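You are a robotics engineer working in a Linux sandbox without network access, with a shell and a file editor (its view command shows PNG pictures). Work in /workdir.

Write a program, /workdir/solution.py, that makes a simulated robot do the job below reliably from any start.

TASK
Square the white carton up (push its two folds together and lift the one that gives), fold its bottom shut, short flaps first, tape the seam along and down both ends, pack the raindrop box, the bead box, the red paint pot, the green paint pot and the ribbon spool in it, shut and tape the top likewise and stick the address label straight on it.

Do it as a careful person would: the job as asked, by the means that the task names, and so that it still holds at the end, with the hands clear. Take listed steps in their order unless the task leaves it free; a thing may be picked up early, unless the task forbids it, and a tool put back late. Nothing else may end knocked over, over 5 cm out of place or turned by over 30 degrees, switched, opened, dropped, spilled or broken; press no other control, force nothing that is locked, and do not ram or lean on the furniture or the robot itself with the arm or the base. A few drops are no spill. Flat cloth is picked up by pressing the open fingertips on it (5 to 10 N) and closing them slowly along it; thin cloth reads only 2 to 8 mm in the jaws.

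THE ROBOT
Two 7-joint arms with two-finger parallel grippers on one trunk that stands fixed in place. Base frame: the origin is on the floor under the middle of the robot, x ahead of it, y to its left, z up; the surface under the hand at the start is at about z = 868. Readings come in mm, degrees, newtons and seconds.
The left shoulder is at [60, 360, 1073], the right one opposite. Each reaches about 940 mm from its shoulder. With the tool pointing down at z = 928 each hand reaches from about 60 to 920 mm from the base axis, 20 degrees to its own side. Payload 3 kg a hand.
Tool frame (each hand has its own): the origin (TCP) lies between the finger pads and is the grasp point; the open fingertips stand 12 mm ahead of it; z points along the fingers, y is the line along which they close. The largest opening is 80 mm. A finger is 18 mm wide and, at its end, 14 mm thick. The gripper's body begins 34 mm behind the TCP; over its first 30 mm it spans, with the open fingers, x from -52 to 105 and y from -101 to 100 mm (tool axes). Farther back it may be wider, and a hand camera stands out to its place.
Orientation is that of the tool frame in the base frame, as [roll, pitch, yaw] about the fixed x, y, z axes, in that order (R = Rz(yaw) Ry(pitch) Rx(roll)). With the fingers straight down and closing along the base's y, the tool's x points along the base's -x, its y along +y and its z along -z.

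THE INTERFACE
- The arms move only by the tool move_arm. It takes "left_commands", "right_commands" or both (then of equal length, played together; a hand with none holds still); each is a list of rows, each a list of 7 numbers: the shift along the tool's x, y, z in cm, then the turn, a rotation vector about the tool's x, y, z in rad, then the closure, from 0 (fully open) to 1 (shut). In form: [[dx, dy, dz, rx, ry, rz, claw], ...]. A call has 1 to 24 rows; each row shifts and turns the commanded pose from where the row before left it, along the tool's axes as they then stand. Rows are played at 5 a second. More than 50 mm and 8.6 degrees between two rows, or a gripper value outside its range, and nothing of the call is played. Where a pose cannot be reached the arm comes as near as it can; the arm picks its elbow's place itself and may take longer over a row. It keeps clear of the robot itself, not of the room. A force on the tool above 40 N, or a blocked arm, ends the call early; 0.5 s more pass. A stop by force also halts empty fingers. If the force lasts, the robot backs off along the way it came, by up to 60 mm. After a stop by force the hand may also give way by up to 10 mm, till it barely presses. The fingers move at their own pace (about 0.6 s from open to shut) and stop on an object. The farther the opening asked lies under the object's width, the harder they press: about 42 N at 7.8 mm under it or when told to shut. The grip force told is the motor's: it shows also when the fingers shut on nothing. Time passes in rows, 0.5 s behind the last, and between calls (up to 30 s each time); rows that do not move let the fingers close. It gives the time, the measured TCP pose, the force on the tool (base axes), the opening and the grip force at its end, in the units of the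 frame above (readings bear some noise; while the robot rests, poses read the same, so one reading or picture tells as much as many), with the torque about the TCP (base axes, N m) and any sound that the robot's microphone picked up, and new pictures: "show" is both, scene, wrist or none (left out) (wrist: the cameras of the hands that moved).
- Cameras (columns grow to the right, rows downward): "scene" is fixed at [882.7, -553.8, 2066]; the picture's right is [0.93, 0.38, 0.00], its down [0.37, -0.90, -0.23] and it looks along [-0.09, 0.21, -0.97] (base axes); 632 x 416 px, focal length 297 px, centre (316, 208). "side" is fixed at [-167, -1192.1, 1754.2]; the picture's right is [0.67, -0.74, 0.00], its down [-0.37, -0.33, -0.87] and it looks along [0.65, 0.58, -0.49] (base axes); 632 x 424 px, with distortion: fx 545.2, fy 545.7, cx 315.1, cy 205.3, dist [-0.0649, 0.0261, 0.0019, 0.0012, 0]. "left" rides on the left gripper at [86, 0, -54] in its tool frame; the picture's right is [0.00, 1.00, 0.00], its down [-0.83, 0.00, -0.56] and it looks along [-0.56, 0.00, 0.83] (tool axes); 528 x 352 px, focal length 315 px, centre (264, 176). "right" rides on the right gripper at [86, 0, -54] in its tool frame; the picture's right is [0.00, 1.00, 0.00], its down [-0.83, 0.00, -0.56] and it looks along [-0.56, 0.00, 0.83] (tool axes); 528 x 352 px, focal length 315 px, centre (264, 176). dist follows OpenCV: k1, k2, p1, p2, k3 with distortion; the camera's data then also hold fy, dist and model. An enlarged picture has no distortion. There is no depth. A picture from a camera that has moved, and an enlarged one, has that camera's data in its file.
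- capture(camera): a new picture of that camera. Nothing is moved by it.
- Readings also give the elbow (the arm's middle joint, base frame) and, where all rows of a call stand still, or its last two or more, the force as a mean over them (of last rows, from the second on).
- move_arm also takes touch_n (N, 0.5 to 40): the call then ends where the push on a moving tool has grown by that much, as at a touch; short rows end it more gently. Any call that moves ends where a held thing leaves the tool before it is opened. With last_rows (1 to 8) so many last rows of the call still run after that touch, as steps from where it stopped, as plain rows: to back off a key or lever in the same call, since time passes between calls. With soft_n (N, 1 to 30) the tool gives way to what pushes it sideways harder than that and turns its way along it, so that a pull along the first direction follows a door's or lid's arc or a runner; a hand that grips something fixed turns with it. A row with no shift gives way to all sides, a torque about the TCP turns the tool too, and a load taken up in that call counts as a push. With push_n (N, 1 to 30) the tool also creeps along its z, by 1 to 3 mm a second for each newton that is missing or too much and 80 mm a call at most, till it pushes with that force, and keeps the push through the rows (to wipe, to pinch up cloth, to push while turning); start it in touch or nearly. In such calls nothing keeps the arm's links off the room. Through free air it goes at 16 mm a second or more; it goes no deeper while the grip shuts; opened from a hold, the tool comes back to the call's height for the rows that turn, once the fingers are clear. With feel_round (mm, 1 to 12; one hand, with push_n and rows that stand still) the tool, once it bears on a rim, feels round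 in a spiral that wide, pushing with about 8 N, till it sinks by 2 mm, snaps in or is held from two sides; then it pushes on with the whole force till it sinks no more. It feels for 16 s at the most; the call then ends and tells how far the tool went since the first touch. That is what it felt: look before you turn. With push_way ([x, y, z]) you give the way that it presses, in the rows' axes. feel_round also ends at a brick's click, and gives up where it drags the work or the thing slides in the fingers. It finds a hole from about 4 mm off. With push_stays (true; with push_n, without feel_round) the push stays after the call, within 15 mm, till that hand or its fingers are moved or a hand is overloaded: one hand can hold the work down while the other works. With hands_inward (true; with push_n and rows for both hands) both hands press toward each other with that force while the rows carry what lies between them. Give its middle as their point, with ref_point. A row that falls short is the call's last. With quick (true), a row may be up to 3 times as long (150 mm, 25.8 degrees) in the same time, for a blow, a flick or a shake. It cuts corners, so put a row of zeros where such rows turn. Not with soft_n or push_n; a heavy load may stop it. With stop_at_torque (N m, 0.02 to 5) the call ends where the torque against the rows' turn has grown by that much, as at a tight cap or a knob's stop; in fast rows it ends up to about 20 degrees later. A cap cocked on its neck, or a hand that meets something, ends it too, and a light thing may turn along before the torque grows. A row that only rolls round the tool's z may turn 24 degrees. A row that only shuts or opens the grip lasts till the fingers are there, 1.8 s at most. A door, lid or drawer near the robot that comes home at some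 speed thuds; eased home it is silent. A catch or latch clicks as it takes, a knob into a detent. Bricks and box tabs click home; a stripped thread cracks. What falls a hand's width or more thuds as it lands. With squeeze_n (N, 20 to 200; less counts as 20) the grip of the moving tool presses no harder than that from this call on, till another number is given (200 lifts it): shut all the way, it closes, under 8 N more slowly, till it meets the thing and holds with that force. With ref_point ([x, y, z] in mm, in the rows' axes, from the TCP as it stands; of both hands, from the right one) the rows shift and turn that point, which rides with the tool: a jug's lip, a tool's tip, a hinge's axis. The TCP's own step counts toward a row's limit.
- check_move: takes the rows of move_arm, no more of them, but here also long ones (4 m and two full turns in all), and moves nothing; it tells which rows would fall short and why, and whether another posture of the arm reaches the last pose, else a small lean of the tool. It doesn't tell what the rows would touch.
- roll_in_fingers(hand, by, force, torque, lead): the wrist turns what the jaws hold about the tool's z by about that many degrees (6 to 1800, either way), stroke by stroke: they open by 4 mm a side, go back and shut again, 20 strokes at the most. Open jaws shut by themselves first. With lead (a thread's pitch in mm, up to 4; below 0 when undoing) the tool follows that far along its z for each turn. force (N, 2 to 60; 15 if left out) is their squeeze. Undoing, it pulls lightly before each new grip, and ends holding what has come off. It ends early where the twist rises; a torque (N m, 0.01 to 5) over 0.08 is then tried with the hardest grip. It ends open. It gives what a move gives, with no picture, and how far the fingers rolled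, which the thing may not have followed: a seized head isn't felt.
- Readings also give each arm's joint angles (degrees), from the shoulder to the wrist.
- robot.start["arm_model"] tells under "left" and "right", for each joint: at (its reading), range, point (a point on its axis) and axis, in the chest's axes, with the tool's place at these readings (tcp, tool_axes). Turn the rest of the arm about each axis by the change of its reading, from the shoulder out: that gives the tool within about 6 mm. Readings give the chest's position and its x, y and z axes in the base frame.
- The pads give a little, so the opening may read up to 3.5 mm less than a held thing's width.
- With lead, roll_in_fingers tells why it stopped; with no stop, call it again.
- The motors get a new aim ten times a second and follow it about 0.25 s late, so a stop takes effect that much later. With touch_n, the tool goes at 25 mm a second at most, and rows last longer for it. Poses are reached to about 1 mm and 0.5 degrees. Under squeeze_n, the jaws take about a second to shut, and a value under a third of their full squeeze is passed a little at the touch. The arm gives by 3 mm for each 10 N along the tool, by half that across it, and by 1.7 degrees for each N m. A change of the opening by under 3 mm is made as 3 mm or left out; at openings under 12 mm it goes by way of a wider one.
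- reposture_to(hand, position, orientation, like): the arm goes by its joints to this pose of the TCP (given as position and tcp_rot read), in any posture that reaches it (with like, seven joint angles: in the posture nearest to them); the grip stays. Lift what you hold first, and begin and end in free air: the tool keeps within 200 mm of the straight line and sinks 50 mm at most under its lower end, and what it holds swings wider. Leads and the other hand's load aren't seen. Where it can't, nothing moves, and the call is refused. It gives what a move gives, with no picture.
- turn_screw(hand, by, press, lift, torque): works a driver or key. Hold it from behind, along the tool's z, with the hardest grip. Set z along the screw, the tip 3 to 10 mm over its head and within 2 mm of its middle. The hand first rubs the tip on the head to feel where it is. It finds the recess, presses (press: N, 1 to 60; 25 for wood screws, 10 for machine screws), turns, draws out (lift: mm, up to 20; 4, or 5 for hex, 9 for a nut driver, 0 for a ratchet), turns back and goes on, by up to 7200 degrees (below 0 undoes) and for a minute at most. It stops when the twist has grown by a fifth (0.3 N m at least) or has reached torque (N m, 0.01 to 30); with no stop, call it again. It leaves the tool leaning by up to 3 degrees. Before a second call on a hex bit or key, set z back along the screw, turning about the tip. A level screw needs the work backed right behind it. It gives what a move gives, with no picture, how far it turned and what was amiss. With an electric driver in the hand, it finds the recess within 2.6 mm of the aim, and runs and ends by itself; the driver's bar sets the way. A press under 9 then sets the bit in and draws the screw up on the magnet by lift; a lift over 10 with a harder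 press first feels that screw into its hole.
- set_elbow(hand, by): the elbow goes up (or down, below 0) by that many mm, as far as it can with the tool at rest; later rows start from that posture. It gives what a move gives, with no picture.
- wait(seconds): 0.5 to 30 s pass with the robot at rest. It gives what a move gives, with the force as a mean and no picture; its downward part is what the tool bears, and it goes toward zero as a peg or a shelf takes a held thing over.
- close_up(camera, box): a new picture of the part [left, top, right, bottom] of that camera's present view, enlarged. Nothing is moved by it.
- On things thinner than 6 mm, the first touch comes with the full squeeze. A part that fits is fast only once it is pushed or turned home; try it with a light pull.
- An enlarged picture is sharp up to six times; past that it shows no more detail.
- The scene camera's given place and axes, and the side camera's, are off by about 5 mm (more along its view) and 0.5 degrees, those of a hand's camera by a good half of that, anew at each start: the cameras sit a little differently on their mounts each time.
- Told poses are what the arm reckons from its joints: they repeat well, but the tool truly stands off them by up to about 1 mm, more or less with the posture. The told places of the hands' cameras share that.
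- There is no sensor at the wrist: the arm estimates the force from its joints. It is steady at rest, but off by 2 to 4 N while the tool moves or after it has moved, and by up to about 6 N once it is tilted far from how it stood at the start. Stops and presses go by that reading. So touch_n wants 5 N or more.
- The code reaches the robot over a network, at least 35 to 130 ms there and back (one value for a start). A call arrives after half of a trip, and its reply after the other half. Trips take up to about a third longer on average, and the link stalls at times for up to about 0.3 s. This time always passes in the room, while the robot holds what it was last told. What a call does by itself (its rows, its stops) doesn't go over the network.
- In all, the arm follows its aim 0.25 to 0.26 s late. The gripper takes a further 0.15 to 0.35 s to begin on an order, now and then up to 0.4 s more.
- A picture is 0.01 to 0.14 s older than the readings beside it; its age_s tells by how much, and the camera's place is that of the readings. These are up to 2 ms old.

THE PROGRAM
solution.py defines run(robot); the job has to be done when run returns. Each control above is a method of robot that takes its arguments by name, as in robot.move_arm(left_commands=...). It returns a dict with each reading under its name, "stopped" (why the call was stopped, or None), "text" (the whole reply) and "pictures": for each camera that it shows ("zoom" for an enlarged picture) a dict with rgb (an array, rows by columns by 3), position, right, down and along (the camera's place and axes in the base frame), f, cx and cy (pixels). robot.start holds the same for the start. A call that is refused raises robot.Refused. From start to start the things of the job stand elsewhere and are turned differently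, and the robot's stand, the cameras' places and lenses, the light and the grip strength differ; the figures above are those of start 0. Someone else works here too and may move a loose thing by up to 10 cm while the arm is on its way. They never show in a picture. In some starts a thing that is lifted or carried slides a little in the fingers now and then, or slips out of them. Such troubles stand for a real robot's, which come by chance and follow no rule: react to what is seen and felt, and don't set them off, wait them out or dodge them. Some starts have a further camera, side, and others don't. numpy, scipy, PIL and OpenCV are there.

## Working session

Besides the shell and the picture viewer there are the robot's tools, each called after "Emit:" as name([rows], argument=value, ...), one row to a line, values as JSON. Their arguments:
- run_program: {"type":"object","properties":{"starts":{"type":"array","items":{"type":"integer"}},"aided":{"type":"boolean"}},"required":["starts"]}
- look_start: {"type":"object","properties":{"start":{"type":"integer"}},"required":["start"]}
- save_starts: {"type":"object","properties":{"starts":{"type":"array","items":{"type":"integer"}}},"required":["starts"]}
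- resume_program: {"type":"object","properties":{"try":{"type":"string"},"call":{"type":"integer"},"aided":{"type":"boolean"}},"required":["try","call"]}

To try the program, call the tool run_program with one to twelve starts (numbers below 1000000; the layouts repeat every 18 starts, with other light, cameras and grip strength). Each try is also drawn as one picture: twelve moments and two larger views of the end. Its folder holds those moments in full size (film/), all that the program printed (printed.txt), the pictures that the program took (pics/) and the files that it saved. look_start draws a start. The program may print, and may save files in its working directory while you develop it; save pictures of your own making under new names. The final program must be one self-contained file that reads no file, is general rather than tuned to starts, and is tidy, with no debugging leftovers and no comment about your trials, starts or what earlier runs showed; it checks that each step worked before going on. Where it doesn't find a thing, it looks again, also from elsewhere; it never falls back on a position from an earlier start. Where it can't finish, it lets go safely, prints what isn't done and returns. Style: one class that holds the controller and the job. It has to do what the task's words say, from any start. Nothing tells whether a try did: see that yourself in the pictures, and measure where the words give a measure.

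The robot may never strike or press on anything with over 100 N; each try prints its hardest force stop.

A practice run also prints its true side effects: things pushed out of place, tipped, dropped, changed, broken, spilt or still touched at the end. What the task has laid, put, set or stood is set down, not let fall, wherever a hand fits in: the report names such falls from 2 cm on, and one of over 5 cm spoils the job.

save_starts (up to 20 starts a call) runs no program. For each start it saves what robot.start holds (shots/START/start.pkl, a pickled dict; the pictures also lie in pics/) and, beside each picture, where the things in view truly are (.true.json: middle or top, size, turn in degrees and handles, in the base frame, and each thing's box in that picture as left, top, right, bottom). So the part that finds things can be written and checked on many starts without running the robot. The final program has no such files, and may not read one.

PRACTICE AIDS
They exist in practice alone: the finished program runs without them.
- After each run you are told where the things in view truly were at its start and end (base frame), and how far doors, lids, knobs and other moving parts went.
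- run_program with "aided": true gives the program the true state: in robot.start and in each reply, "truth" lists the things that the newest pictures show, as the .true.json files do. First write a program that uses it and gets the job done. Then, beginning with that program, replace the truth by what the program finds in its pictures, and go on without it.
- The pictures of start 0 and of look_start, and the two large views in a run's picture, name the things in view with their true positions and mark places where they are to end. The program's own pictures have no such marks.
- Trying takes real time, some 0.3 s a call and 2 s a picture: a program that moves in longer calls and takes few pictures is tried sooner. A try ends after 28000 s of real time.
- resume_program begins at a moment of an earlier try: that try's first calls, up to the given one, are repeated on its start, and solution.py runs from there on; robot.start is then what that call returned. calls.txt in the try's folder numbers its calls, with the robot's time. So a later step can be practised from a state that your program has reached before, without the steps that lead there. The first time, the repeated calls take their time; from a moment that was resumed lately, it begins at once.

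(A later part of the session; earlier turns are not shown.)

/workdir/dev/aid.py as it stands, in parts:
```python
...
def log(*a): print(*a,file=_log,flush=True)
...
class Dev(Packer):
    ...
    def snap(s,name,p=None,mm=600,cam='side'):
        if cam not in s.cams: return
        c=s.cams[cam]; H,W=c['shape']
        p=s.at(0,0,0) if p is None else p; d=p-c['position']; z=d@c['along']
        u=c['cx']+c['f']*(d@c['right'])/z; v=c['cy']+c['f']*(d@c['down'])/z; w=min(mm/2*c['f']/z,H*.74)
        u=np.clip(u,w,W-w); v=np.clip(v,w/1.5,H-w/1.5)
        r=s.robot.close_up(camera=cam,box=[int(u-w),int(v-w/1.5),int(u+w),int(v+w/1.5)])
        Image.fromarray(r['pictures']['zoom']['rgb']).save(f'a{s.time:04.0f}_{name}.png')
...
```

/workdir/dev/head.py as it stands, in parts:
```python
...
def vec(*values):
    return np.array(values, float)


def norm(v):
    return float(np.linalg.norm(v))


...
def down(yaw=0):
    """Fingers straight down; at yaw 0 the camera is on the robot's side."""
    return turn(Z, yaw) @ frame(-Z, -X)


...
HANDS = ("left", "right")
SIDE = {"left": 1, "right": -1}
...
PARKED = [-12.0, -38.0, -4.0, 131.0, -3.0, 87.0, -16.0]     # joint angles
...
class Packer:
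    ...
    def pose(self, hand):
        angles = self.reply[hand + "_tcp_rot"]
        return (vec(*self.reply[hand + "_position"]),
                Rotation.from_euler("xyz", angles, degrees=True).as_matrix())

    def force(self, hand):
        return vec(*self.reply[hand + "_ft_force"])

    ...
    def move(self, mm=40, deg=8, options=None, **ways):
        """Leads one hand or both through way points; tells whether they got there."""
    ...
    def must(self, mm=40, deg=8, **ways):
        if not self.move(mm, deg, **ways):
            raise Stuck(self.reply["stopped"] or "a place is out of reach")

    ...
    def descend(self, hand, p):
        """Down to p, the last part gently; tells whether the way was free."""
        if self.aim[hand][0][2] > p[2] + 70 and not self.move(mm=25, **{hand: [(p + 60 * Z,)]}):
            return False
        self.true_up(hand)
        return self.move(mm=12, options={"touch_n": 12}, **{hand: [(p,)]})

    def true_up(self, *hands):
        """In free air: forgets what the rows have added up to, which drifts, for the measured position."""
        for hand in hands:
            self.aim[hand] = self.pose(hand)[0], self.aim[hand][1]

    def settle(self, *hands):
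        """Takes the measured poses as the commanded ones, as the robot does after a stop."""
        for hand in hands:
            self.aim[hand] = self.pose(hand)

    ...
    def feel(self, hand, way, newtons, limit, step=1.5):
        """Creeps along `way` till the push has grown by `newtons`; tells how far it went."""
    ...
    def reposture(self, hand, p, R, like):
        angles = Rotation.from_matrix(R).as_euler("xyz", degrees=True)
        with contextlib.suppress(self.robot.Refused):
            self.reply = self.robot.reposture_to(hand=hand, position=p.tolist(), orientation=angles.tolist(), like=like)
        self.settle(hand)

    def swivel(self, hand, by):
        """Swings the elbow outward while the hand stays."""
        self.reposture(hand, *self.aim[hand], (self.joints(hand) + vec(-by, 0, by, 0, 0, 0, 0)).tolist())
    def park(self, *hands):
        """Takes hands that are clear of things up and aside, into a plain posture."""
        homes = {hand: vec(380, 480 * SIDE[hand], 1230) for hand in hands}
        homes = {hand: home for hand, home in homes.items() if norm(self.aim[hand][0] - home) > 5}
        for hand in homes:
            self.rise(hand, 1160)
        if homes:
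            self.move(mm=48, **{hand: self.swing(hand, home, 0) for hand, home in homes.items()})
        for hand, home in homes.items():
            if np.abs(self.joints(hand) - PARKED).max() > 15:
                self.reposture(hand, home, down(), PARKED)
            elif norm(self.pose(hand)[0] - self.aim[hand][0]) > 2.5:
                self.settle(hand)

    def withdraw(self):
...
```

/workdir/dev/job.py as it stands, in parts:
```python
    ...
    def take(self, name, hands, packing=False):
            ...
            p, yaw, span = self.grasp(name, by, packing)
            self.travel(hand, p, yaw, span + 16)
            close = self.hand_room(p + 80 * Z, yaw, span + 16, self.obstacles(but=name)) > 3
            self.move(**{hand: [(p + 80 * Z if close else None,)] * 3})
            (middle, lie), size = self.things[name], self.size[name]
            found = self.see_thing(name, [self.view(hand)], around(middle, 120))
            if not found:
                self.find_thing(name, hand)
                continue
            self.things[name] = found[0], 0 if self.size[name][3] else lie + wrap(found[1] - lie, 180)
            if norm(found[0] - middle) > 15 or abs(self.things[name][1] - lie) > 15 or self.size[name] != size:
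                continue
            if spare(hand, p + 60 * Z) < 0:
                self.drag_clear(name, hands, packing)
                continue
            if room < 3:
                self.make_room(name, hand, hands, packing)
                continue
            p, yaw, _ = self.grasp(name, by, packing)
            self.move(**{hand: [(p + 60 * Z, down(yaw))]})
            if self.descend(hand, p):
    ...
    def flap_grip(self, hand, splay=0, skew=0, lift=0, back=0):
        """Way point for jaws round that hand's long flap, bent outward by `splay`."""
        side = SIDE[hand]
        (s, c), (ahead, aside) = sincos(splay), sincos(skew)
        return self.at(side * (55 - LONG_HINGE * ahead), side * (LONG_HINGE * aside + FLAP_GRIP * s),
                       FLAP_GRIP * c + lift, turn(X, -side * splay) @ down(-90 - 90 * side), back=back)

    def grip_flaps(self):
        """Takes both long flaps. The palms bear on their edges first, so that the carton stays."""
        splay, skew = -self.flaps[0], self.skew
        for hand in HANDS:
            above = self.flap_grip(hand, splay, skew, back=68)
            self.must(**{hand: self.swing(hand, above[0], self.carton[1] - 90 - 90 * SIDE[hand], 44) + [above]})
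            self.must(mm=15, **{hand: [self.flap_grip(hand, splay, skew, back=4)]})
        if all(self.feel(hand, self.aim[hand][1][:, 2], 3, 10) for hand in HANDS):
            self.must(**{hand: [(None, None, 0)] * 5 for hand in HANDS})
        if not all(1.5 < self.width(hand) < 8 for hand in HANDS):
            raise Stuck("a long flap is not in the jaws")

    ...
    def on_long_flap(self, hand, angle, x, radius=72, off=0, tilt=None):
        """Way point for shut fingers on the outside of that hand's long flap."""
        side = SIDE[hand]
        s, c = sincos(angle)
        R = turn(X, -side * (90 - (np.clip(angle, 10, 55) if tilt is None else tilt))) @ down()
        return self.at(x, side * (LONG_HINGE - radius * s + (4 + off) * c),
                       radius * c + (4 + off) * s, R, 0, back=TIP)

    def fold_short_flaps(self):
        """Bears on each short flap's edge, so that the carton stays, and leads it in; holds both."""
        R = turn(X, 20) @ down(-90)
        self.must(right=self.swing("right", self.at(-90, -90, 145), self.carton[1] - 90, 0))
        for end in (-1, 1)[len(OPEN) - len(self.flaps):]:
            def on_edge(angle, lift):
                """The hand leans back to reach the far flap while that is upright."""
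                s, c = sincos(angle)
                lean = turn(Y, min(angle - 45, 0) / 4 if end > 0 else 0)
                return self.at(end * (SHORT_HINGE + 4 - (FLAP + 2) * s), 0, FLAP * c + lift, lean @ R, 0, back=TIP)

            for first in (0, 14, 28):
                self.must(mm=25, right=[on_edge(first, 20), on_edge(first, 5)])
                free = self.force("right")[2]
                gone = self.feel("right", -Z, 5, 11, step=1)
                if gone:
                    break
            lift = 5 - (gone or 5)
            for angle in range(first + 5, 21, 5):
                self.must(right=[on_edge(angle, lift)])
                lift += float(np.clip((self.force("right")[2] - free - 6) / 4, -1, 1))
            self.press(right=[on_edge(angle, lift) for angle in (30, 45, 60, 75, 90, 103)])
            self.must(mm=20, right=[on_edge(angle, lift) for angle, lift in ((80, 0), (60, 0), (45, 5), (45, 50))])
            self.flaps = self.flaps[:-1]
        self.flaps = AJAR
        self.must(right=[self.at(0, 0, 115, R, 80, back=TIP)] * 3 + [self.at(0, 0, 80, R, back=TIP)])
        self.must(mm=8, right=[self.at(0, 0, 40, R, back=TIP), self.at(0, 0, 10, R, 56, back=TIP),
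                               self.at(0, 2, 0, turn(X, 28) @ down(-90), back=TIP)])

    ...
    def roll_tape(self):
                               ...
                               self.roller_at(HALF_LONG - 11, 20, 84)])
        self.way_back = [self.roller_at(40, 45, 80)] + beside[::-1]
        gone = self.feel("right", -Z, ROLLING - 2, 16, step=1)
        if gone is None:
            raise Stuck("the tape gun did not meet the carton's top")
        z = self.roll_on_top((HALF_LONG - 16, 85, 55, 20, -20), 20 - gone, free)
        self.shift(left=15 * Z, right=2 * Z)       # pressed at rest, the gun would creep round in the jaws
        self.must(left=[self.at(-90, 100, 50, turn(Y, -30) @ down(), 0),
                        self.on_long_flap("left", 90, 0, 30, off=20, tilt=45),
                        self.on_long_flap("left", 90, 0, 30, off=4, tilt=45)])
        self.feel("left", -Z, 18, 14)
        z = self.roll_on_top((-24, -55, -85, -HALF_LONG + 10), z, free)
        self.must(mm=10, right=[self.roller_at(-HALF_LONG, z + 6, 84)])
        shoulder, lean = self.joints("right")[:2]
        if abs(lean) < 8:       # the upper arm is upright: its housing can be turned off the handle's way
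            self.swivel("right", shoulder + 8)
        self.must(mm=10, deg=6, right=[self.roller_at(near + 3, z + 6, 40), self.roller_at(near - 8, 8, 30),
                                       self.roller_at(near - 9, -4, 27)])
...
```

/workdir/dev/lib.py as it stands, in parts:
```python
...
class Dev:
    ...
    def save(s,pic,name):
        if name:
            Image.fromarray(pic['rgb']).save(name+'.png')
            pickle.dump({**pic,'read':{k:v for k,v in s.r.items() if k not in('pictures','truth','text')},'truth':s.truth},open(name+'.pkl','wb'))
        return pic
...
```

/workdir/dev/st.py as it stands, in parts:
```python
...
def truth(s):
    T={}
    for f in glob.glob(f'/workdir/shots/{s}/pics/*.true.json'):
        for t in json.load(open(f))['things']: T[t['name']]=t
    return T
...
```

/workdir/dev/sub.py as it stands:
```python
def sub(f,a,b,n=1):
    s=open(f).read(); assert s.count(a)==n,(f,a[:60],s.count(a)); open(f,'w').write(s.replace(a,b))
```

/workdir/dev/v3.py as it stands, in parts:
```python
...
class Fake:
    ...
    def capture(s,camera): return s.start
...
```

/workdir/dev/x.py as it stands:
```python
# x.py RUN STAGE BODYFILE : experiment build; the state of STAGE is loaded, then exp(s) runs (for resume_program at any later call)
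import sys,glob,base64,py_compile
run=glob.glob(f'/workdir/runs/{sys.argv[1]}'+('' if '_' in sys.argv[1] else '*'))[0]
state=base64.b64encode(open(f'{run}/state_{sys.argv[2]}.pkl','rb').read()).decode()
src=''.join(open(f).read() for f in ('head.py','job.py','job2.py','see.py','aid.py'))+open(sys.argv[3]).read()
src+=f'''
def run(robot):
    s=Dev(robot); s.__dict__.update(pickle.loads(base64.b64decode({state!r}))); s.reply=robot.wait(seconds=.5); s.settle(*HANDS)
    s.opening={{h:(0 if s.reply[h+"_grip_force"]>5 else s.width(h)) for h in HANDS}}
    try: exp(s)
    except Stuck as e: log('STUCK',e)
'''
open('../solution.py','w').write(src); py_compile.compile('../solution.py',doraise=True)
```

```bash
cd /workdir/dev; cat > /tmp/exp1.py <<'EOF'

def run(robot):
    np.set_printoptions(precision=2,suppress=True)
    s=Packer(robot)
    def rep(tag):
        print(tag,*[f"{h} {s.pose(h)[0]-s.aim[h][0]} {np.degrees(Rotation.from_matrix(s.pose(h)[1]@s.aim[h][1].T).as_rotvec())}" for h in HANDS])
    home={h:vec(380,480*SIDE[h],1230) for h in HANDS}
    def trip(tag):
        s.move(**{h:[(home[h],down())] for h in HANDS}); rep(tag+' home')
        s.move(left=[(vec(550,-100,1130),down())]); s.move(left=[(None,)]); rep(tag+' L far'); s.move(left=[(home['left'],)])
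        s.move(right=[(vec(550,100,1130),down())]); s.move(right=[(None,)]); rep(tag+' R far'); s.move(right=[(home['right'],)])
    trip('start')
    for mode in ('measured','asked','measured','asked'):
        for h in HANDS:
            s.reposture(h,home[h]+vec(40,0,0),down(20),[a+b for a,b in zip(PARKED,(-20,0,20,0,0,0,0))])
            s.reposture(h,home[h],down(),PARKED)
            print('meas',s.pose(h)[0]-home[h],np.degrees(Rotation.from_matrix(s.pose(h)[1]@down().T).as_rotvec()))
            if mode=='asked': s.aim[h]=home[h],down()
        trip(mode)
    for h in HANDS: s.move(**{h:[(vec(1100,300*SIDE[h],1200),)]}); print(s.reply['text'][:600])
    trip('short')
EOF
cat head.py /tmp/exp1.py > ../solution.py
```

```text
(no output)
```

Emit:
run_program(starts=[2003], aided=true)

```text
start 2003: the program ran to its end; ended at 153 s after 60 calls; force stops 0; side effects: none; picture: runs/101_start2003/film.png
truly, at the start (base frame, mm): white carton middle [557.0, -238.0, 870.0], turned -89.0 degrees; raindrop box middle [563.0, -57.0, 884.0], turned 42.0 degrees; white carton inside top [518.0, -239.0, 971.0], turned -89.0 degrees; bead box middle [551.0, 173.0, 885.0], turned 36.0 degrees; red paint pot middle [422.0, -64.0, 890.0], turned -17.0 degrees; green paint pot middle [499.0, 43.0, 890.0], turned 160.0 degrees; ribbon spool middle [631.0, 45.0, 881.0], turned 176.0 degrees; address label middle [730.0, 12.0, 943.0], turned -106.0 degrees; white carton left bottom flap middle [465.0, -226.0, 877.0], turned to 0.0 degrees (shut 90.0, open 0.0); white carton front bottom flap middle [461.0, -241.0, 870.0], turned to 0.0 degrees (shut 90.0, open 0.0); white carton left wall middle [557.0, -223.0, 877.0], turned to 2.0 degrees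 (shut 90.0, open 0.0); white carton back bottom flap middle [466.0, -441.0, 881.0], turned to 0.0 degrees (shut 90.0, open 0.0); white carton left top flap middle [649.0, -221.0, 877.0], turned to 0.0 degrees (shut 90.0, open 0.0); white carton back wall middle [563.0, -438.0, 881.0], turned to 178.0 degrees (shut 90.0, open 0.0); white carton front top flap middle [654.0, -236.0, 870.0], turned to 0.0 degrees (shut 90.0, open 0.0); white carton right bottom flap middle [471.0, -456.0, 873.0], turned to -0.0 degrees (shut 90.0, open 0.0)
truly, at the end (base frame, mm): white carton middle [557.0, -238.0, 870.0], turned -89.0 degrees; raindrop box middle [563.0, -57.0, 884.0], turned 42.0 degrees; white carton inside top [518.0, -239.0, 971.0], turned -89.0 degrees; bead box middle [551.0, 173.0, 885.0], turned 36.0 degrees; red paint pot middle [422.0, -64.0, 890.0], turned -17.0 degrees; green paint pot middle [499.0, 43.0, 890.0], turned 160.0 degrees; ribbon spool middle [631.0, 45.0, 881.0], turned 176.0 degrees; address label middle [730.0, 12.0, 943.0], turned -106.0 degrees; white carton back bottom flap middle [466.0, -441.0, 881.0], turned to 0.0 degrees (shut 90.0, open 0.0); white carton right bottom flap middle [471.0, -456.0, 873.0], turned to -0.0 degrees (shut 90.0, open 0.0); open cardboard box middle [667.0, 528.0, 988.0], turned -87.0 degrees; white carton back wall middle [563.0, -438.0, 881.0], turned to 178.0 degrees (shut 90.0, open 0.0); red tape gun middle [564.0, -631.0, 897.0], turned 14.0 degrees; white carton front bottom flap middle [461.0, -241.0, 870.0], turned to 0.0 degrees (shut 90.0, open 0.0); white carton left bottom flap middle [465.0, -226.0, 877.0], turned to 0.0 degrees (shut 90.0, open 0.0)
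truly, parts that move: white carton left bottom flap turns from 90 (shut) to 0 (open) degrees: 0 at the start, 0 to 0 on the way, 0 at the end; white carton front bottom flap turns from 90 (shut) to 0 (open) degrees: 0 at the start, 0 to 0 on the way, 0 at the end; white carton left wall turns from 90 (shut) to 0 (open) degrees: 2 at the start, 2 to 2 on the way, 2 at the end; white carton back bottom flap turns from 90 (shut) to 0 (open) degrees: 0 at the start, 0 to 0 on the way, 0 at the end; white carton left top flap turns from 90 (shut) to 0 (open) degrees: 0 at the start, 0 to 0 on the way, 0 at the end; white carton back wall turns from 90 (shut) to 0 (open) degrees: 178 at the start, 178 to 178 on the way, 178 at the end; white carton front top flap turns from 90 (shut) to 0 (open) degrees: 0 at the start, 0 to 0 on the way, 0 at the end; white carton right bottom flap turns from 90 (shut) to 0 (open) degrees: -0 at the start, -0 to -0 on the way, -0 at the end
-0.9  0.2  0.3] [-0.   0.1  0. ]
meas [-0.1 -0.2  0. ] [-0.1 -0.   0.1]
asked home left [-0.6  0.   0.3] [-0.   0.2  0.1] right [-0.3  0.   0.2] [-0.1 -0.1 -0. ]
asked L far left [-0.5  1.   0.5] [0.1 0.2 0.1] right [-0.3  0.2  0.2] [-0.1 -0.1 -0. ]
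asked R far left [ 1.  -1.4  0.2] [-0.2 -0.   0. ] right [-0.5 -1.1  0.6] [ 0.  -0.1  0. ]
meas [-0.5  0.4 -0.1] [ 0.1  0.1 -0.1]
meas [-0.2  0.   0.3] [-0.1 -0.2 -0. ]
measured home left [ 0.1 -0.5  0. ] [ 0.1 -0.   0. ] right [-0.2  0.2  0. ] [-0.1 -0.1  0.2]
measured L far left [ 1.1 -0.8  1.4] [-0.1 -0.1  0.2] right [-0.2  0.1  0. ] [-0.1 -0.1  0.2]
measured R far left [ 1.1 -1.   0.4] [-0.1 -0.1  0.2] right [-0.3 -0.5  0.2] [-0.   0.3  0.1]
meas [-0.7  0.5 -0.6] [ 0.  -0.  -0.1]
meas [-0.3 -0.4  0.2] [ 0.  -0.2  0.1]
asked home left [-0.3  0.1 -0.5] [ 0. -0. -0.] right [-0.3 -0.2  0.2] [ 0.  -0.2  0. ]
asked L far left [-0.6  0.9  0.4] [0.1 0.  0. ] right [-0.2  0.2  0.1] [ 0.  -0.2  0.1]
asked R far left [-0.5 -0.1  0.1] [0. 0. 0.] right [-0.6 -0.1  0.6] [-0.1  0.  -0.1]
time_s: 127.0
left_position: [778.2, 379.5, 1212.6]
left_tcp_rot: [179.9, 0.1, -180.0]
left_ft_force: [-0.4, 1.3, -0.7]
left_ft_torque: [-0.2, -0.13, 0.01]
left_gripper_width: 80.0
left_grip_force: 0.1
left_joint angles: [-2.7, 45.5, 3.6, 28.8, -2.7, 105.7, -1.0]
left_elbow: [343.0, 367.9, 1235.9]
left hand out of reach, approached as far as the arm can: row 11 (row 11: the arm is stretched; short by 19.0 mm and 0.0 degrees)
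right_position: [380.3, -479.8, 1229.4]
right_tcp_rot: [179.9, 0.0, -179.9]
right_ft_force: [1.6, -1.1, 1.0]
right_ft_torque: [-0.07, 0.15, -0.14]
right_gripper_width: 80.
time_s: 130.2
left_position: [778.1, 379.8, 1212.6]
left_tcp_rot: [179.9, 0.0, -180.0]
left_ft_force: [-2.0, 0.7, -2.4]
left_ft_torque: [0.01, -0.31, -0.07]
left_gripper_width: 80.0
left_grip_force: 0.0
left_joint angles: [-2.6, 45.8, 3.2, 28.2, -2.5, 106.0, -1.1]
left_elbow: [343.9, 368.0, 1234.0]
right_position: [778.1, -380.0, 1212.2]
right_tcp_rot: [179.8, 0.0, 180.0]
right_ft_force: [-1.1, -1.7, -0.3]
right_ft_torque: [0.05, -0.21, -0.07]
right_gripper_width: 80.0
right_grip_force: 0.1
right_joint angles: [-2.4, 45.3, 2.4, 29.1, -1.6, 105.6, -1.2]
right_elbow: [342.9, -369.2, 1237.0]
righ
short home left [0.6 0.2 0.4] [ 0. -0.  0.] right [ 0.3 -0.5  0.4] [-0.1 -0.   0.1]
short L far left [-0.3  0.3  2.6] [0.1 0.  0. ] right [ 0.6 -0.6  0.3] [-0.1  0.1  0. ]
short R far left [-0.2  1.4  2.4] [-0. -0.  0.] right [-0.9 -1.4 -0.8] [-0.1 -0.   0. ]
```

```bash
cd /workdir/runs; for d in 100_start2003 100_start2000 100_start2009; do echo "## $d"; grep -n 'reposture\|STOP\|SHORT\|^OFF\|^==' $d/log.txt | cut -d'|' -f1 | sed 's/  */ /g' | awk '{k=$1; sub(/^[0-9]+:/,"",k); if(k=="OFF"){key=$2 $3; if(key==last) next; last=key} else last=""; print}' | cut -c1-110 | awk '/== tape /,/== tape2/' | grep -v left | head -40; done
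```

```text
## 100_start2003
337:== tape t=480.7
361:507 take_gun.reposture R[ 503 -648 1124] F[0 0 1] w80 q[-44 -3 11 114 -2 72 -46] e[ 115 -390 1393] 
373:OFF meet_end right [ 0.7 0.3 -2.4] 0.2
391:OFF roll_tape right [ 0.8 1. -2.2] 0.5
446:614 park.reposture R[ 380 -480 1230] F[ 1 -1 1] w52 q[-13 -38 -4 131 -3 87 -17] e[ -72 -334 1371] 
451:== flip t=621.2
489:== aside t=666.7
505:686 park.reposture L[ 380 480 1230] F[-2 0 0] w80 q[-13 -39 -4 131 -3 87 -17] e[ -73 335 1370] 
516:OFF grip_flaps right [-0.3 0.8 2.7] 0.8
532:OFF <genexpr> right [0.3 1.4 2.9] 0.8
543:OFF carry_by_flaps right [-0. 3.8 2.6] 1.2
546:OFF place_carton right [0.4 4.8 2.3] 1.5
561:== pack t=743.2
704:== shut2 t=976.7
708:983 park.reposture L[ 380 480 1230] F[-1 1 0] w58 q[-13 -38 -5 131 -2 87 -17] e[ -72 336 1371] 
718:OFF grip_flaps right [0.6 0.2 2.5] 0.9
724:OFF <genexpr> right [0. 1.1 3.1] 0.9
734:OFF grip_flaps right [1. 0.6 5.1] 0.5
736:OFF carry_by_flaps right [0.3 1.5 2.8] 1.0
741:OFF place_carton right [-0.5 1.4 2.7] 0.6
750:1032 park.reposture L[ 380 480 1230] F[-1 -1 0] w44 q[-13 -38 -4 131 -3 87 -17] e[ -72 336 1371] 
756:OFF fold_short_flaps right [0.6 0.9 3.2] 1.0
830:OFF press right [0.8 2.4 6. ] 1.0
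835:1078 fold_short_flaps.press R[ 526 -207 1022] F[0 0 1] w10 STOP stopped in row 4 (right hand): the force o
840:OFF rise right [-2.4 -1.6 -0.1] 1.0
842:OFF park right [-2.3 -2.3 -4.1] 1.2
869:OFF fold_short_flaps right [ 0.8 -1. -2.3] 0.6
901:OFF fold_long_flaps right [-0.5 -2.5 -0.5] 0.3
903:OFF press right [-0.2 -2.6 -0.6] 0.3
919:== tape2 t=1200.2
## 100_start2000
296:== tape t=461.3
298:OFF look right [-0.8 1.1 -2.2] 0.3
319:489 take_gun.reposture R[ 551 -730 1125] F[ 1 0 -3] w80 q[-63 13 30 94 -9 77 -42] e[ 162 -469 1363] 
329:OFF roll_tape right [-0.6 0.7 -3.2] 0.3
331:OFF meet_end right [-0.2 0.4 -2.5] 0.2
353:OFF roll_tape right [-0.2 -0.8 -2.4] 0.3
400:597 park.reposture R[ 380 -480 1230] F[0 0 0] w52 q[-13 -38 -4 131 -3 87 -17] e[ -72 -335 1371] 
405:== flip t=604.0
410:OFF carry right [-1.3 2.3 -0.2] 0.3
433:OFF lower_pinched right [-1.7 2.6 -0.5] 0.4
437:== aside t=647.3
440:653 park.reposture R[ 380 -480 1230] F[0 0 0] w80 q[-13 -39 -5 131 -2 87 -17] e[ -73 -335 1370] 
476:OFF carry_by_flaps right [-1.7 -1.3 -1.7] 0.3
481:OFF place_carton right [-1.2 -1.2 2. ] 0.3
489:719 park.reposture L[ 380 479 1230] F[-1 1 -1] w44 q[-13 -38 -4 131 -3 87 -17] e[ -72 335 1371] 
494:== pack t=725.7
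607:== shut2 t=930.3
610:938 park.reposture L[ 380 480 1230] F[-1 0 0] w59 q[-13 -39 -4 131 -3 87 -17] e[ -73 335 1370] 
619:OFF grip_flaps right [-1.2 -0.3 -3.1] 0.4
635:OFF carry_by_flaps right [-0.6 -1.2 -2.6] 0.4
642:OFF place_carton right [-0.9 -0.8 2.2] 0.5
649:988 park.reposture L[ 380 480 1230] F[-1 1 -1] w43 q[-13 -39 -4 131 -3 87 -17] e[ -73 335 1370] 
671:OFF press right [-2.1 -0.3 -1.7] 0.4
675:OFF fold_short_flaps right [-1.1 -0.1 -3. ] 0.5
705:1053 fold_long_flaps.press L[ 500 -149 1021] F[2 3 3] w0 SHORT (row 3: the arm would meet the other arm; s
707:OFF fold_long_flaps right [-1. -1.2 -2.3] 0.3
721:OFF rise right [-0.6 0.1 -2.5] 0.5
724:1095 park.reposture R[ 380 -480 1230] F[-1 -1 0] w0 q[-13 -39 -4 131 -3 87 -17] e[ -73 -335 1370] 
729:== tape2 t=1102.7
## 100_start2009
313:== tape t=453.2
335:479 take_gun.reposture R[ 604 -580 1125] F[ 2 0 -1] w80 q[-51 8 32 100 -6 75 -27] e[ 166 -423 1375] 
360:OFF roll_tape right [-1.6 1.5 1.5] 0.6
363:OFF roll_on_top right [-1.5 2.1 1.2] 0.6
380:OFF roll_on_top right [-1.1 0.9 2.1] 0.4
384:539 swivel.reposture R[ 517 -152 1261] F[ 1 0 -7] w22 q[-11 -4 9 127 95 109 53] e[ 121 -359 1394] 
400:OFF put_gun_back right [2.7 1.3 1.2] 1.5
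421:OFF rise right [ 3. 1.1 -2.3] 0.3
424:OFF park right [ 2.6 -0.2 -1.4] 0.6
429:== flip t=589.7
435:OFF squeeze right [ 2.1 -2.1 -0.7] 0.3
464:== aside t=634.2
467:640 park.reposture R[ 380 -480 1230] F[-1 1 0] w80 q[-13 -39 -4 131 -3 87 -16] e[ -73 -335 1370] 
479:656 park.reposture L[ 381 479 1231] F[ 0 -1 -2] w80 q[-12 -39 -5 131 -3 87 -16] e[ -74 339 1370] 
502:OFF carry_by_flaps right [-1.7 1.8 -1. ] 0.7
506:OFF place_carton right [-2.1 2.3 2.3] 0.4
517:== pack t=709.5
630:== shut2 t=908.3
641:OFF grip_flaps right [-2. 0.5 -1.9] 0.3
661:964 park.reposture L[ 380 480 1230] F[ 0 1 -2] w44 q[-13 -38 -4 131 -3 87 -17] e[ -72 335 1371] 
668:OFF fold_short_flaps right [-2.4 0.6 -1.1] 0.4
736:1072 park.reposture R[ 380 -480 1230] F[1 1 2] w0 q[-13 -39 -4 131 -2 87 -17] e[ -73 -335 1370] 
741:== tape2 t=1077.6
```

```bash
cd /workdir/runs; sed -n '446,452p;484,517p' 100_start2003/log.txt | cut -d'|' -f1 | sed 's/  */ /g' | cut -c1-140; grep -n '' 100_start2003/calls.txt | awk '$2>664 && $2<684' | cut -c1-150
```

```text
614 park.reposture R[ 380 -480 1230] F[ 1 -1 1] w52 q[-13 -38 -4 131 -3 87 -17] e[ -72 -334 1371] 
617 search.look L[ 382 -21 1269] F[ 0 0 -1] w80 R[ 384 -383 1272] F[ 0 -2 0] w80 
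621 search.park L[ 381 480 1230] F[0 0 0] w80 R[ 380 -480 1230] F[0 2 1] w80 
SEE carton 2 [-3.9 -2.2 0.5] (array([ 536.4, -200.5]), 15.5)
SKEW -1.6 [] C[ 514 -100 1014] y-165 t90 lb90 fb90 lw88 bb90 rb90
== flip t=621.2
626 turn_over.carry L[ 486 -21 1131] F[ 1 -2 -3] w80 R[ 586 -379 1134] F[0 0 0] w80 
664 turn_over.lower_pinched L[502 -83 943] F[-2 0 -1] w80 R[ 569 -317 947] F[-1 1 2] w80 
665 turn_over.lower_pinched L[489 -34 972] F[ 0 -2 -1] w80 R[ 583 -365 976] F[-2 0 2] w80 
OFF lower_pinched left [-1.1 0.2 -3. ] 0.3
667 turn_over L[ 479 4 1112] F[ 1 0 -2] w80 R[ 593 -406 1116] F[-1 -1 1] w80 
OFF turn_over left [-0.9 -0. -2.4] 0.4
== aside t=666.7
668 park.rise R[ 593 -405 1161] F[-2 2 0] w80 
671 find_thing.park R[ 380 -479 1230] F[ 2 -2 1] w80 
675 search.look L[ 439 215 1182] F[1 2 1] w80 
SEE bead box 1 [ 1.4 -0.5 0.9] (array([552.4, 172.5]), -53.1)
677 search.look L[ 315 200 1182] F[-1 0 0] w80 
SEE raindrop box 1 [ 0.2 -1.2 -0.2] (array([418.2, 132.8]), -0.2)
679 search.look L[ 328 125 1182] F[-1 1 1] w80 
SEE red paint pot 1 [-0.8 1.3 -0. ] (array([419.2, 45.3]), 0.0)
681 search.look L[ 399 116 1181] F[-1 2 2] w80 
OFF look left [-0.6 0.5 -2.5] 0.2
SEE green paint pot 1 [-1.9 1.7 0. ] (array([495.1, 57.7]), 0.0)
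683 search.look L[ 528 101 1181] F[ 0 1 -1] w80 
OFF look left [-0.6 -0.5 -2.6] 0.2
SEE ribbon spool 1 [ 3.6 -2.2 0. ] (array([634.6, 42.8]), 0.0)
685 clear_bench.park L[ 379 480 1228] F[-1 0 0] w80 
686 park.reposture L[ 380 480 1230] F[-2 0 0] w80 q[-13 -39 -4 131 -3 87 -17] e[ -73 335 1370] 
690 search.look L[ 385 -19 1272] F[0 2 1] w80 R[ 384 -382 1273] F[1 0 1] w80 
694 search.park L[ 380 479 1230] F[-1 2 0] w80 R[ 380 -479 1231] F[-1 -1 0] w80 
SEE carton 2 [3.1 0.9 0.5] (array([ 535.1, -199.8]), 16.5)
SKEW 3.9 [0. 0. 0. 0.] C[ 504 -103 915] y16 t90 lb90 fb90 lw88 bb90 rb90
700 attempt.grip_flaps L[ 554 -89 1098] F[ 0 2 -1] w44 q[ 29 21 15 86 -5 72 -117] e[ 213 249 1339] 
OFF grip_flaps left [2.3 0.3 2.9] 0.7
702 attempt.grip_flaps L[ 554 -89 1034] F[-1 1 -1] w44 q[ 29 23 15 93 -6 64 -116] e[ 222 244 1332] 
OFF grip_flaps left [ 1.9 -0.2 3.2] 0.7
704 attempt.grip_flaps R[ 518 -310 1096] F[ 1 1 -1] w44 q[ 13 -16 -7 132 -1 64 -8] e[ 54 -372 1399] 
705 attempt.grip_flaps R[ 518 -310 1034] F[ 0 -1 1] w44 q[ 13 -12 -7 138 -1 54 -9] e[ 75 -367 1399] 
OFF grip_flaps right [-0.3 0.8 2.7] 0.8
706 <genexpr>.feel L[ 554 -89 1032] F[-1 0 0] w44 
421:421 664.4 s move_arm
422:422 665.4 s move_arm
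423:423 666.7 s move_arm
424:424 667.9 s move_arm
425:425 670.7 s move_arm
426:426 675.3 s move_arm
427:427 675.4 s capture
428:428 677.3 s move_arm
429:429 677.6 s capture
430:430 679.1 s move_arm
431:431 679.2 s capture
432:432 680.6 s move_arm
433:433 680.7 s capture
434:434 682.6 s move_arm
435:435 682.7 s capture
```

```bash
cd /workdir/dev; cat > /tmp/e.py <<'EOF'
from sub import sub
sub('head.py','''        with contextlib.suppress(self.robot.Refused):
            self.reply = self.robot.reposture_to(hand=hand, position=p.tolist(), orientation=angles.tolist(), like=like)
        self.settle(hand)
''','''        with contextlib.suppress(self.robot.Refused):
            self.reply = self.robot.reposture_to(hand=hand, position=p.tolist(), orientation=angles.tolist(), like=like)
            self.aim[hand] = p, R
            if self.reply["stopped"]:
                self.settle(*HANDS)
''')
sub('head.py','''            elif norm(self.pose(hand)[0] - self.aim[hand][0]) > 2.5:
                self.settle(hand)
''','''                continue
            (p, R), (aimed_p, aimed_R) = self.pose(hand), self.aim[hand]
            if norm(p - aimed_p) > 2.5 or norm(R - aimed_R) > 0.012:
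                self.settle(hand)
''')
sub('job.py','''                self.must(mm=25, right=[on_edge(first, 20), on_edge(first, 5)])
                free = self.force("right")[2]
                gone = self.feel("right", -Z, 5, 11, step=1)
                if gone:
                    break
            lift = 5 - (gone or 5)
''','''                self.must(mm=25, right=[on_edge(first, 20)])
                self.true_up("right")
                self.must(right=[on_edge(first, 5)])
                free = self.force("right")[2]
                gone = self.feel("right", -Z, 5, 11, step=1)
                if gone:
                    break
            lift = 5 - (gone or 5)
''')
sub('job.py','''            self.must(mm=15, **{hand: [self.flap_grip(hand, splay, skew, back=4)]})
''','''            self.true_up(hand)
            self.must(mm=15, **{hand: [self.flap_grip(hand, splay, skew, back=4)]})
''')
sub('job.py','''                        self.on_long_flap("left", 90, 0, 30, off=20, tilt=45),
                        self.on_long_flap("left", 90, 0, 30, off=4, tilt=45)])''','''                        self.on_long_flap("left", 90, 0, 20, off=20, tilt=40),
                        self.on_long_flap("left", 90, 0, 20, off=4, tilt=40)])''')
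EOF
cp /tmp/e.py e_tmp.py; python3 e_tmp.py; rm e_tmp.py; grep -n 'rip\|snap\|roll_on_top\|start_tape\|meet_end' ../runs/100_start2000/log.txt | awk -F: '$1>729' | cut -d'|' -f1 | sed 's/  */ /g' | cut -c1-130 | head -50
```

```text
761:1156 start_tape.meet_end R[ 735 -153 1079] F[ 2 -2 -4] w22 
762:1156 meet_end.feel R[ 734 -154 1080] F[ 3 -2 -4] w22 
763:1157 meet_end.feel R[ 733 -154 1079] F[ 3 -2 -4] w22 
764:1158 meet_end.feel R[ 731 -154 1080] F[ 3 -2 -5] w22 
765:1159 meet_end.feel R[ 730 -154 1080] F[ 5 -1 -6] w22 
766:1160 meet_end.feel R[ 728 -154 1080] F[ 5 -2 -5] w22 
767:1160 meet_end.feel R[ 728 -155 1080] F[ 6 -2 -5] w22 heard=rip 
768:1161 meet_end.feel R[ 726 -155 1080] F[ 6 -2 -5] w22 
769:1162 meet_end.feel R[ 724 -156 1080] F[ 6 -2 -4] w22 
770:1163 meet_end.feel R[ 723 -156 1080] F[ 6 -2 -5] w22 
771:1164 meet_end.feel R[ 722 -157 1080] F[ 6 -2 -5] w23 
772:1164 meet_end.feel R[ 721 -157 1080] F[ 6 -2 -4] w23 
773:1165 meet_end.feel R[ 719 -157 1080] F[ 7 -2 -3] w23 
774:1167 roll_tape.start_tape R[ 711 -159 1111] F[ 6 -1 -5] w24 heard=rip, snap, rip 
775:1168 roll_tape.start_tape R[ 704 -161 1138] F[ 7 -2 -6] w24 heard=rip 
783:1176 roll_tape.roll_on_top R[ 678 -165 1157] F[ 4 -4 4] w22 
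784:1177 roll_tape.roll_on_top R[ 661 -168 1156] F[ 4 -4 5] w22 
785:1178 roll_tape.roll_on_top R[ 631 -175 1156] F[ 4 -3 4] w22 
786:1180 roll_tape.roll_on_top R[ 597 -182 1156] F[ 4 -4 6] w22 heard=snap 
787:1182 roll_tape.roll_on_top R[ 558 -190 1156] F[ 5 -3 8] w22 
797:1192 roll_tape.roll_on_top R[ 554 -192 1157] F[ 3 -3 5] w28 
798:1193 roll_tape.roll_on_top R[ 524 -198 1157] F[ 2 -3 5] w28 
799:1195 roll_tape.roll_on_top R[ 494 -204 1157] F[ 2 -3 5] w28 
800:1196 roll_tape.roll_on_top R[ 472 -210 1157] F[ 3 -2 6] w28 
803:1204 attempt.roll_tape R[ 291 -247 1065] F[ 2 -4 -3] w23 q[-46 -10 28 156 55 121 -39] e[ 97 -343 1397] heard=rip 
804:1205 roll_tape.meet_end R[ 291 -247 1053] F[ 2 -4 -4] w23 
805:1206 meet_end.feel R[ 293 -246 1053] F[ 1 -5 -5] w23 
806:1207 meet_end.feel R[ 294 -246 1053] F[ 0 -5 -4] w23 
807:1208 meet_end.feel R[ 296 -246 1053] F[ 0 -5 -5] w23 
808:1208 meet_end.feel R[ 297 -245 1053] F[-1 -6 -5] w23 
809:1209 meet_end.feel R[ 299 -245 1053] F[-1 -5 -5] w23 
810:1210 meet_end.feel R[ 300 -245 1054] F[ 0 -4 -5] w23 
811:1211 meet_end.feel R[ 301 -244 1053] F[-3 -4 -4] w23 
812:1212 attempt.roll_tape R[ 310 -242 1011] F[-4 -6 -2] w24 q[-45 2 29 153 53 111 -42] e[ 150 -393 1385] heard=rip, snap, rip 
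814:1217 attempt.roll_tape R[ 330 -238 1096] F[ 2 -2 -5] w22 q[-50 -11 30 157 68 125 16] e[ 97 -338 1397] heard=snap 
875:1315 start_tape.meet_end R[ 738 -154 1076] F[ 0 -5 -6] w22 
876:1315 meet_end.feel R[ 737 -154 1076] F[ 1 -5 -6] w22 
877:1316 meet_end.feel R[ 736 -155 1076] F[ 2 -5 -6] w22 
878:1317 meet_end.feel R[ 734 -155 1076] F[ 2 -5 -6] w22 
879:1318 meet_end.feel R[ 732 -155 1076] F[ 2 -4 -6] w22 
880:1319 meet_end.feel R[ 731 -156 1076] F[ 3 -3 -6] w22 
881:1320 meet_end.feel R[ 730 -156 1076] F[ 4 -3 -6] w22 
882:1320 meet_end.feel R[ 729 -156 1076] F[ 5 -2 -6] w22 
883:1322 roll_tape.start_tape R[ 721 -158 1107] F[ 5 -2 -6] w23 heard=rip, snap, rip 
884:1323 roll_tape.start_tape R[ 714 -160 1134] F[ 5 -3 -7] w23 heard=rip 
887:1327 roll_tape.feel R[ 686 -165 1156] F[ 0 -3 0] w22 heard=rip 
890:1329 roll_tape.roll_on_top R[ 681 -166 1156] F[ 3 -3 5] w22 
891:1330 roll_tape.roll_on_top R[ 664 -169 1156] F[ 2 -2 1] w22 heard=rip 
892:1331 roll_tape.roll_on_top R[ 634 -176 1156] F[ 4 -3 5] w22 heard=rip 
893:1333 roll_tape.roll_on_top R[ 600 -183 1156] F[ 2 -3 2] w22 heard=rip 
```

View /workdir/runs/100_start2000/a1217_setback.png

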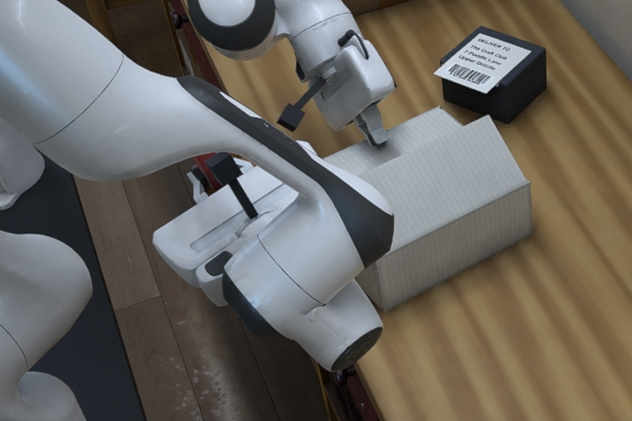

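```bash
cd /workdir/dev; sed -n '729,790p' ../runs/100_start2000/log.txt | sed 's/  */ /g' | cut -c1-170 | grep -v 'feel'; awk '$2>1167 && $2<1180' ../runs/100_start2000/calls.txt;  awk '$2>1323 && $2<1332' ../runs/100_start2000/calls.txt
cat > /tmp/x1.py <<'EOF'

def exp(s):
    s.cams={k:{**{a:(np.array(b) if isinstance(b,list) else b) for a,b in p.items() if a!='rgb'},'shape':p['rgb'].shape[:2]} for k in('scene','side') for p in [s.robot.capture(camera=k)['pictures'][k]]}
    s.robot.capture(camera='right'); Image.fromarray(s.last['pictures']['right']['rgb']).save('a_right.png')
    s.robot.capture(camera='left'); Image.fromarray(s.last['pictures']['left']['rgb']).save('a_left.png')
    log('##',s.truth['red tape gun']); log('##',s.pose('right')[0],s.reply['right_tcp_rot'],s.force('right'),s.reply['right_ft_torque'])
    for n in ('white carton','white carton front top flap','white carton back top flap'): log('##',s.truth.get(n))
    p=vec(*s.truth['red tape gun']['centre'])
    s.snap('side',p-100*Z,420); s.snap('scene',p-60*Z,420,'scene')
EOF
python3 x.py 100_start2000 tape2 /tmp/x1.py
```

```text
== tape2 t=1102.7
1106 search.look R[ 550 -730 1123] F[ 1 -1 -1] w80 | C[547 -90 915] y12 t90 bb90 rb90 fb90 lb90 lw90 lt88 ft52 bt52 rt88
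SEE gun 1 [-0.7 -2. 0.5] (array([ 620.3, -718. ]), 11.5)
1110 attempt.hold_flaps L[ 641 82 1210] F[ 1 1 -1] w80 q[17 16 9 76 -2 87 27] e[ 215 296 1353] | C[547 -90 915] y12 t90 bb90 rb90 fb90 lb90 lw90 lt88 ft52 bt52 rt88
1114 attempt.hold_flaps L[ 483 -202 1101] F[0 2 1] w80 q[ 40 16 17 100 -34 45 61] e[ 170 234 1354] | C[547 -90 915] y12 t90 bb90 rb90 fb90 lb90 lw90 lt88 ft52 bt52 rt88
1116 hold_flaps.press L[ 484 -203 1030] F[1 1 2] w80 | C[547 -90 915] y12 t90 bb90 rb90 fb90 lb90 lw90 lt88 ft52 bt54 rt88
1117 hold_flaps.press L[ 483 -204 1012] F[-1 2 3] w62 | C[547 -90 915] y12 t90 bb90 rb90 fb90 lb90 lw90 lt89 ft64 bt66 rt89
1118 hold_flaps.press L[ 483 -204 992] F[0 0 6] w51 | C[547 -90 915] y12 t90 bb90 rb90 fb90 lb90 lw90 lt89 ft79 bt80 rt89
1120 hold_flaps.press L[ 484 -203 980] F[0 2 8] w48 | C[547 -90 915] y12 t90 bb90 rb90 fb90 lb90 lw90 lt90 ft88 bt88 rt89
1130 search.look R[ 556 -730 1124] F[ 0 0 -1] w80 | C[547 -90 915] y12 t90 bb90 rb90 fb90 lb90 lw90 lt90 ft90 bt90 rt89
SEE gun 1 [-0.8 -1.9 0.7] (array([ 620.2, -717.9]), 11.7)
1132 take_gun.reposture R[ 558 -731 1125] F[ 1 0 -2] w80 q[-62 14 30 93 -10 77 -41] e[ 166 -473 1360] | C[547 -90 915] y12 t90 bb90 rb90 fb90 lb90 lw90 lt90 ft90 bt90 rt8
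1134 tape.take_gun R[ 581 -742 958] F[ 0 -2 -1] w52 | C[547 -90 915] y12 t90 bb90 rb90 fb90 lb90 lw90 lt90 ft90 bt90 rt89
STAYED red [ 7.4 -0.2 -0.6] 0.88
1138 tape.take_gun R[ 582 -742 898] F[ 0 -3 0] w52 | C[547 -90 915] y12 t90 bb90 rb90 fb90 lb90 lw90 lt90 ft90 bt90 rt89
1140 take_gun.jaws R[ 581 -742 898] F[ 0 -3 0] w29 | C[547 -90 915] y12 t90 bb90 rb90 fb90 lb90 lw90 lt90 ft90 bt90 rt89
1141 tape.take_gun R[ 596 -740 899] F[-5 -3 -2] w29 | C[547 -90 915] y12 t90 bb90 rb90 fb90 lb90 lw90 lt90 ft90 bt90 rt89
1143 take_gun.jaws R[ 597 -739 898] F[-2 -3 -2] w22 | C[547 -90 915] y12 t90 bb90 rb90 fb90 lb90 lw90 lt90 ft90 bt90 rt89
1148 attempt.roll_tape R[ 440 -490 1030] F[ 2 -5 -1] w22 q[-58 23 25 110 28 119 -8] e[ 192 -510 1332] | C[547 -90 915] y12 t90 bb90 rb90 fb90 lb90 lw90 lt90 ft90 bt90 rt8
1153 attempt.roll_tape R[ 680 -166 1166] F[ 0 -4 -5] w22 q[-31 38 38 90 74 99 43] e[ 298 -446 1280] | C[547 -90 915] y12 t90 bb90 rb90 fb90 lb90 lw90 lt90 ft90 bt90 rt89
1155 attempt.roll_tape R[ 733 -154 1080] F[ 1 -2 -4] w22 q[-24 51 34 79 73 94 57] e[ 344 -438 1215] | C[547 -90 915] y12 t90 bb90 rb90 fb90 lb90 lw90 lt90 ft90 bt90 rt89
1156 start_tape.meet_end R[ 735 -153 1079] F[ 2 -2 -4] w22 | C[547 -90 915] y12 t90 bb90 rb90 fb90 lb90 lw90 lt90 ft90 bt90 rt89
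1167 roll_tape.start_tape R[ 711 -159 1111] F[ 6 -1 -5] w24 heard=rip, snap, rip | C[547 -90 915] y12 t90 bb90 rb90 fb90 lb90 lw90 lt90 ft90 bt90 rt89
1168 roll_tape.start_tape R[ 704 -161 1138] F[ 7 -2 -6] w24 heard=rip | C[547 -90 915] y12 t90 bb90 rb90 fb90 lb90 lw90 lt90 ft90 bt90 rt89
1171 attempt.roll_tape R[ 683 -165 1161] F[ 2 -4 -5] w22 q[-31 37 38 92 77 97 53] e[ 295 -444 1284] | C[546 -90 915] y12 t90 bb90 rb90 fb90 lb90 lw90 lt90 ft90 bt90 rt89
1176 roll_tape.roll_on_top R[ 678 -165 1157] F[ 4 -4 4] w22 | C[546 -90 915] y12 t90 bb90 rb90 fb90 lb90 lw90 lt90 ft90 bt90 rt89
1177 roll_tape.roll_on_top R[ 661 -168 1156] F[ 4 -4 5] w22 | C[546 -90 915] y12 t90 bb90 rb90 fb90 lb90 lw90 lt90 ft90 bt90 rt89
1178 roll_tape.roll_on_top R[ 631 -175 1156] F[ 4 -3 4] w22 | C[546 -90 915] y12 t90 bb90 rb90 fb90 lb90 lw90 lt90 ft90 bt90 rt89
1180 roll_tape.roll_on_top R[ 597 -182 1156] F[ 4 -4 6] w22 heard=snap | C[546 -90 915] y12 t90 bb90 rb90 fb90 lb90 lw90 lt90 ft90 bt90 rt89
1182 roll_tape.roll_on_top R[ 558 -190 1156] F[ 5 -3 8] w22 | C[546 -90 915] y12 t90 bb90 rb90 fb90 lb90 lw90 lt90 ft90 bt90 rt89
1182 attempt.roll_tape L[ 484 -203 981] F[1 1 0] w48 q[ 42 24 13 105 -45 33 72] e[ 198 207 1327] R[ 558 -190 1157] F[ 4 -2 3] w22 q[-42 16 39 120 81 106 43] e[ 206 -424 1
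1185 attempt.roll_tape L[ 552 -109 980] F[3 2 4] w0 q[ -9 31 56 120 28 6 18] e[ 274 325 1317] | C[546 -90 915] y12 t90 bb90 rb90 fb90 lb90 lw90 lt90 ft90 bt54 rt90
697 1168.1 s move_arm
698 1170.7 s move_arm
699 1171.5 s move_arm
700 1172.3 s move_arm
701 1173.1 s move_arm
702 1173.9 s move_arm
703 1174.7 s move_arm
704 1175.5 s move_arm
705 1176.3 s move_arm
706 1177.3 s move_arm
707 1178.5 s move_arm
708 1179.9 s move_arm
805 1323.3 s move_arm
806 1325.7 s move_arm
807 1326.5 s move_arm
808 1327.3 s move_arm
809 1328.1 s move_arm
810 1328.9 s move_arm
811 1329.9 s move_arm
812 1331.3 s move_arm
```

Emit:
resume_program(try="100_start2000", call=707, aided=true)

```text
start 2000: the program ran to its end; ended at 1181 s after 7 calls; force stops 0; side effects: order carton back top is still touched; order carton front top is still touched; order gun is still touched; picture: runs/102_start2000/film.png
truly, at the start (base frame, mm): white carton middle [663.0, -235.0, 870.0], turned -99.0 degrees; raindrop box middle [642.0, -40.0, 884.0], turned 88.0 degrees; white carton inside top [624.0, -229.0, 971.0], turned -99.0 degrees; bead box middle [606.0, 193.0, 885.0], turned 162.0 degrees; red paint pot middle [527.0, -31.0, 890.0], turned -79.0 degrees; green paint pot middle [500.0, 74.0, 890.0], turned 126.0 degrees; ribbon spool middle [609.0, 54.0, 881.0], turned 167.0 degrees; address label middle [763.0, 29.0, 943.0], turned -57.0 degrees; white carton back bottom flap middle [536.0, -417.0, 881.0], turned to 0.0 degrees (shut 90.0, open 0.0); white carton right bottom flap middle [537.0, -432.0, 873.0], turned to -0.0 degrees (shut 90.0, open 0.0); white carton back wall middle [631.0, -432.0, 881.0], turned to 178.0 degrees (shut 90.0, open 0.0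); white carton right wall middle [628.0, -447.0, 873.0], turned to 2.0 degrees (shut 90.0, open 0.0); white carton front bottom flap middle [568.0, -219.0, 870.0], turned to 0.0 degrees (shut 90.0, open 0.0); white carton left bottom flap middle [574.0, -205.0, 877.0], turned to 0.0 degrees (shut 90.0, open 0.0); label feeder middle [782.0, 42.0, 905.0], turned -57.0 degrees; white carton left wall middle [666.0, -220.0, 877.0], turned to 2.0 degrees (shut 90.0, open 0.0)
truly, at the end (base frame, mm): address label middle [763.0, 29.0, 943.0], turned -57.0 degrees; white carton left top flap middle [504.0, -203.0, 957.0], turned to 90.0 degrees (shut 90.0, open 0.0); red tape gun middle [651.0, -167.0, 1121.0], turned 48.0 degrees; white carton left wall middle [454.0, -214.0, 915.0], turned to 89.6 degrees (shut 90.0, open 0.0); white carton front top flap middle [557.0, -140.0, 961.0], turned to 90.3 degrees (shut 90.0, open 0.0); white carton back top flap middle [580.0, -239.0, 961.0], turned to 90.2 degrees (shut 90.0, open 0.0); white carton back wall middle [591.0, -289.0, 915.0], turned to 90.4 degrees (shut 90.0, open 0.0); third bench drawer middle [606.0, -92.0, 695.0], slid to 0.0 (shut 0.0, open 360.0); label feeder middle [782.0, 42.0, 905.0], turned -57.0 degrees
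truly, parts that move: white carton back bottom flap turns from 90 (shut) to 0 (open) degrees: 0 at the start, -22.2 to 90.3 on the way, 90 at the end; white carton right bottom flap turns from 90 (shut) to 0 (open) degrees: -0 at the start, -0.3 to 108.3 on the way, 89.8 at the end; white carton back wall turns from 90 (shut) to 0 (open) degrees: 178 at the start, 76.2 to 178 on the way, 90.4 at the end; white carton right wall turns from 90 (shut) to 0 (open) degrees: 2 at the start, 2 to 103.8 on the way, 89.6 at the end; white carton front bottom flap turns from 90 (shut) to 0 (open) degrees: 0 at the start, -22.7 to 90.2 on the way, 90 at the end; white carton left bottom flap turns from 90 (shut) to 0 (open) degrees: 0 at the start, -0.3 to 106.6 on the way, 89.8 at the end; white carton left wall turns from 90 (shut) to 0 (open) degrees: 2 at the start, 2 to 103.8 on the way, 89.6 at the end; third bench drawer slides from 0 (shut) to 360 (open) mm: 0 at the start, 0 to 0 on the way, 0 at the end
```

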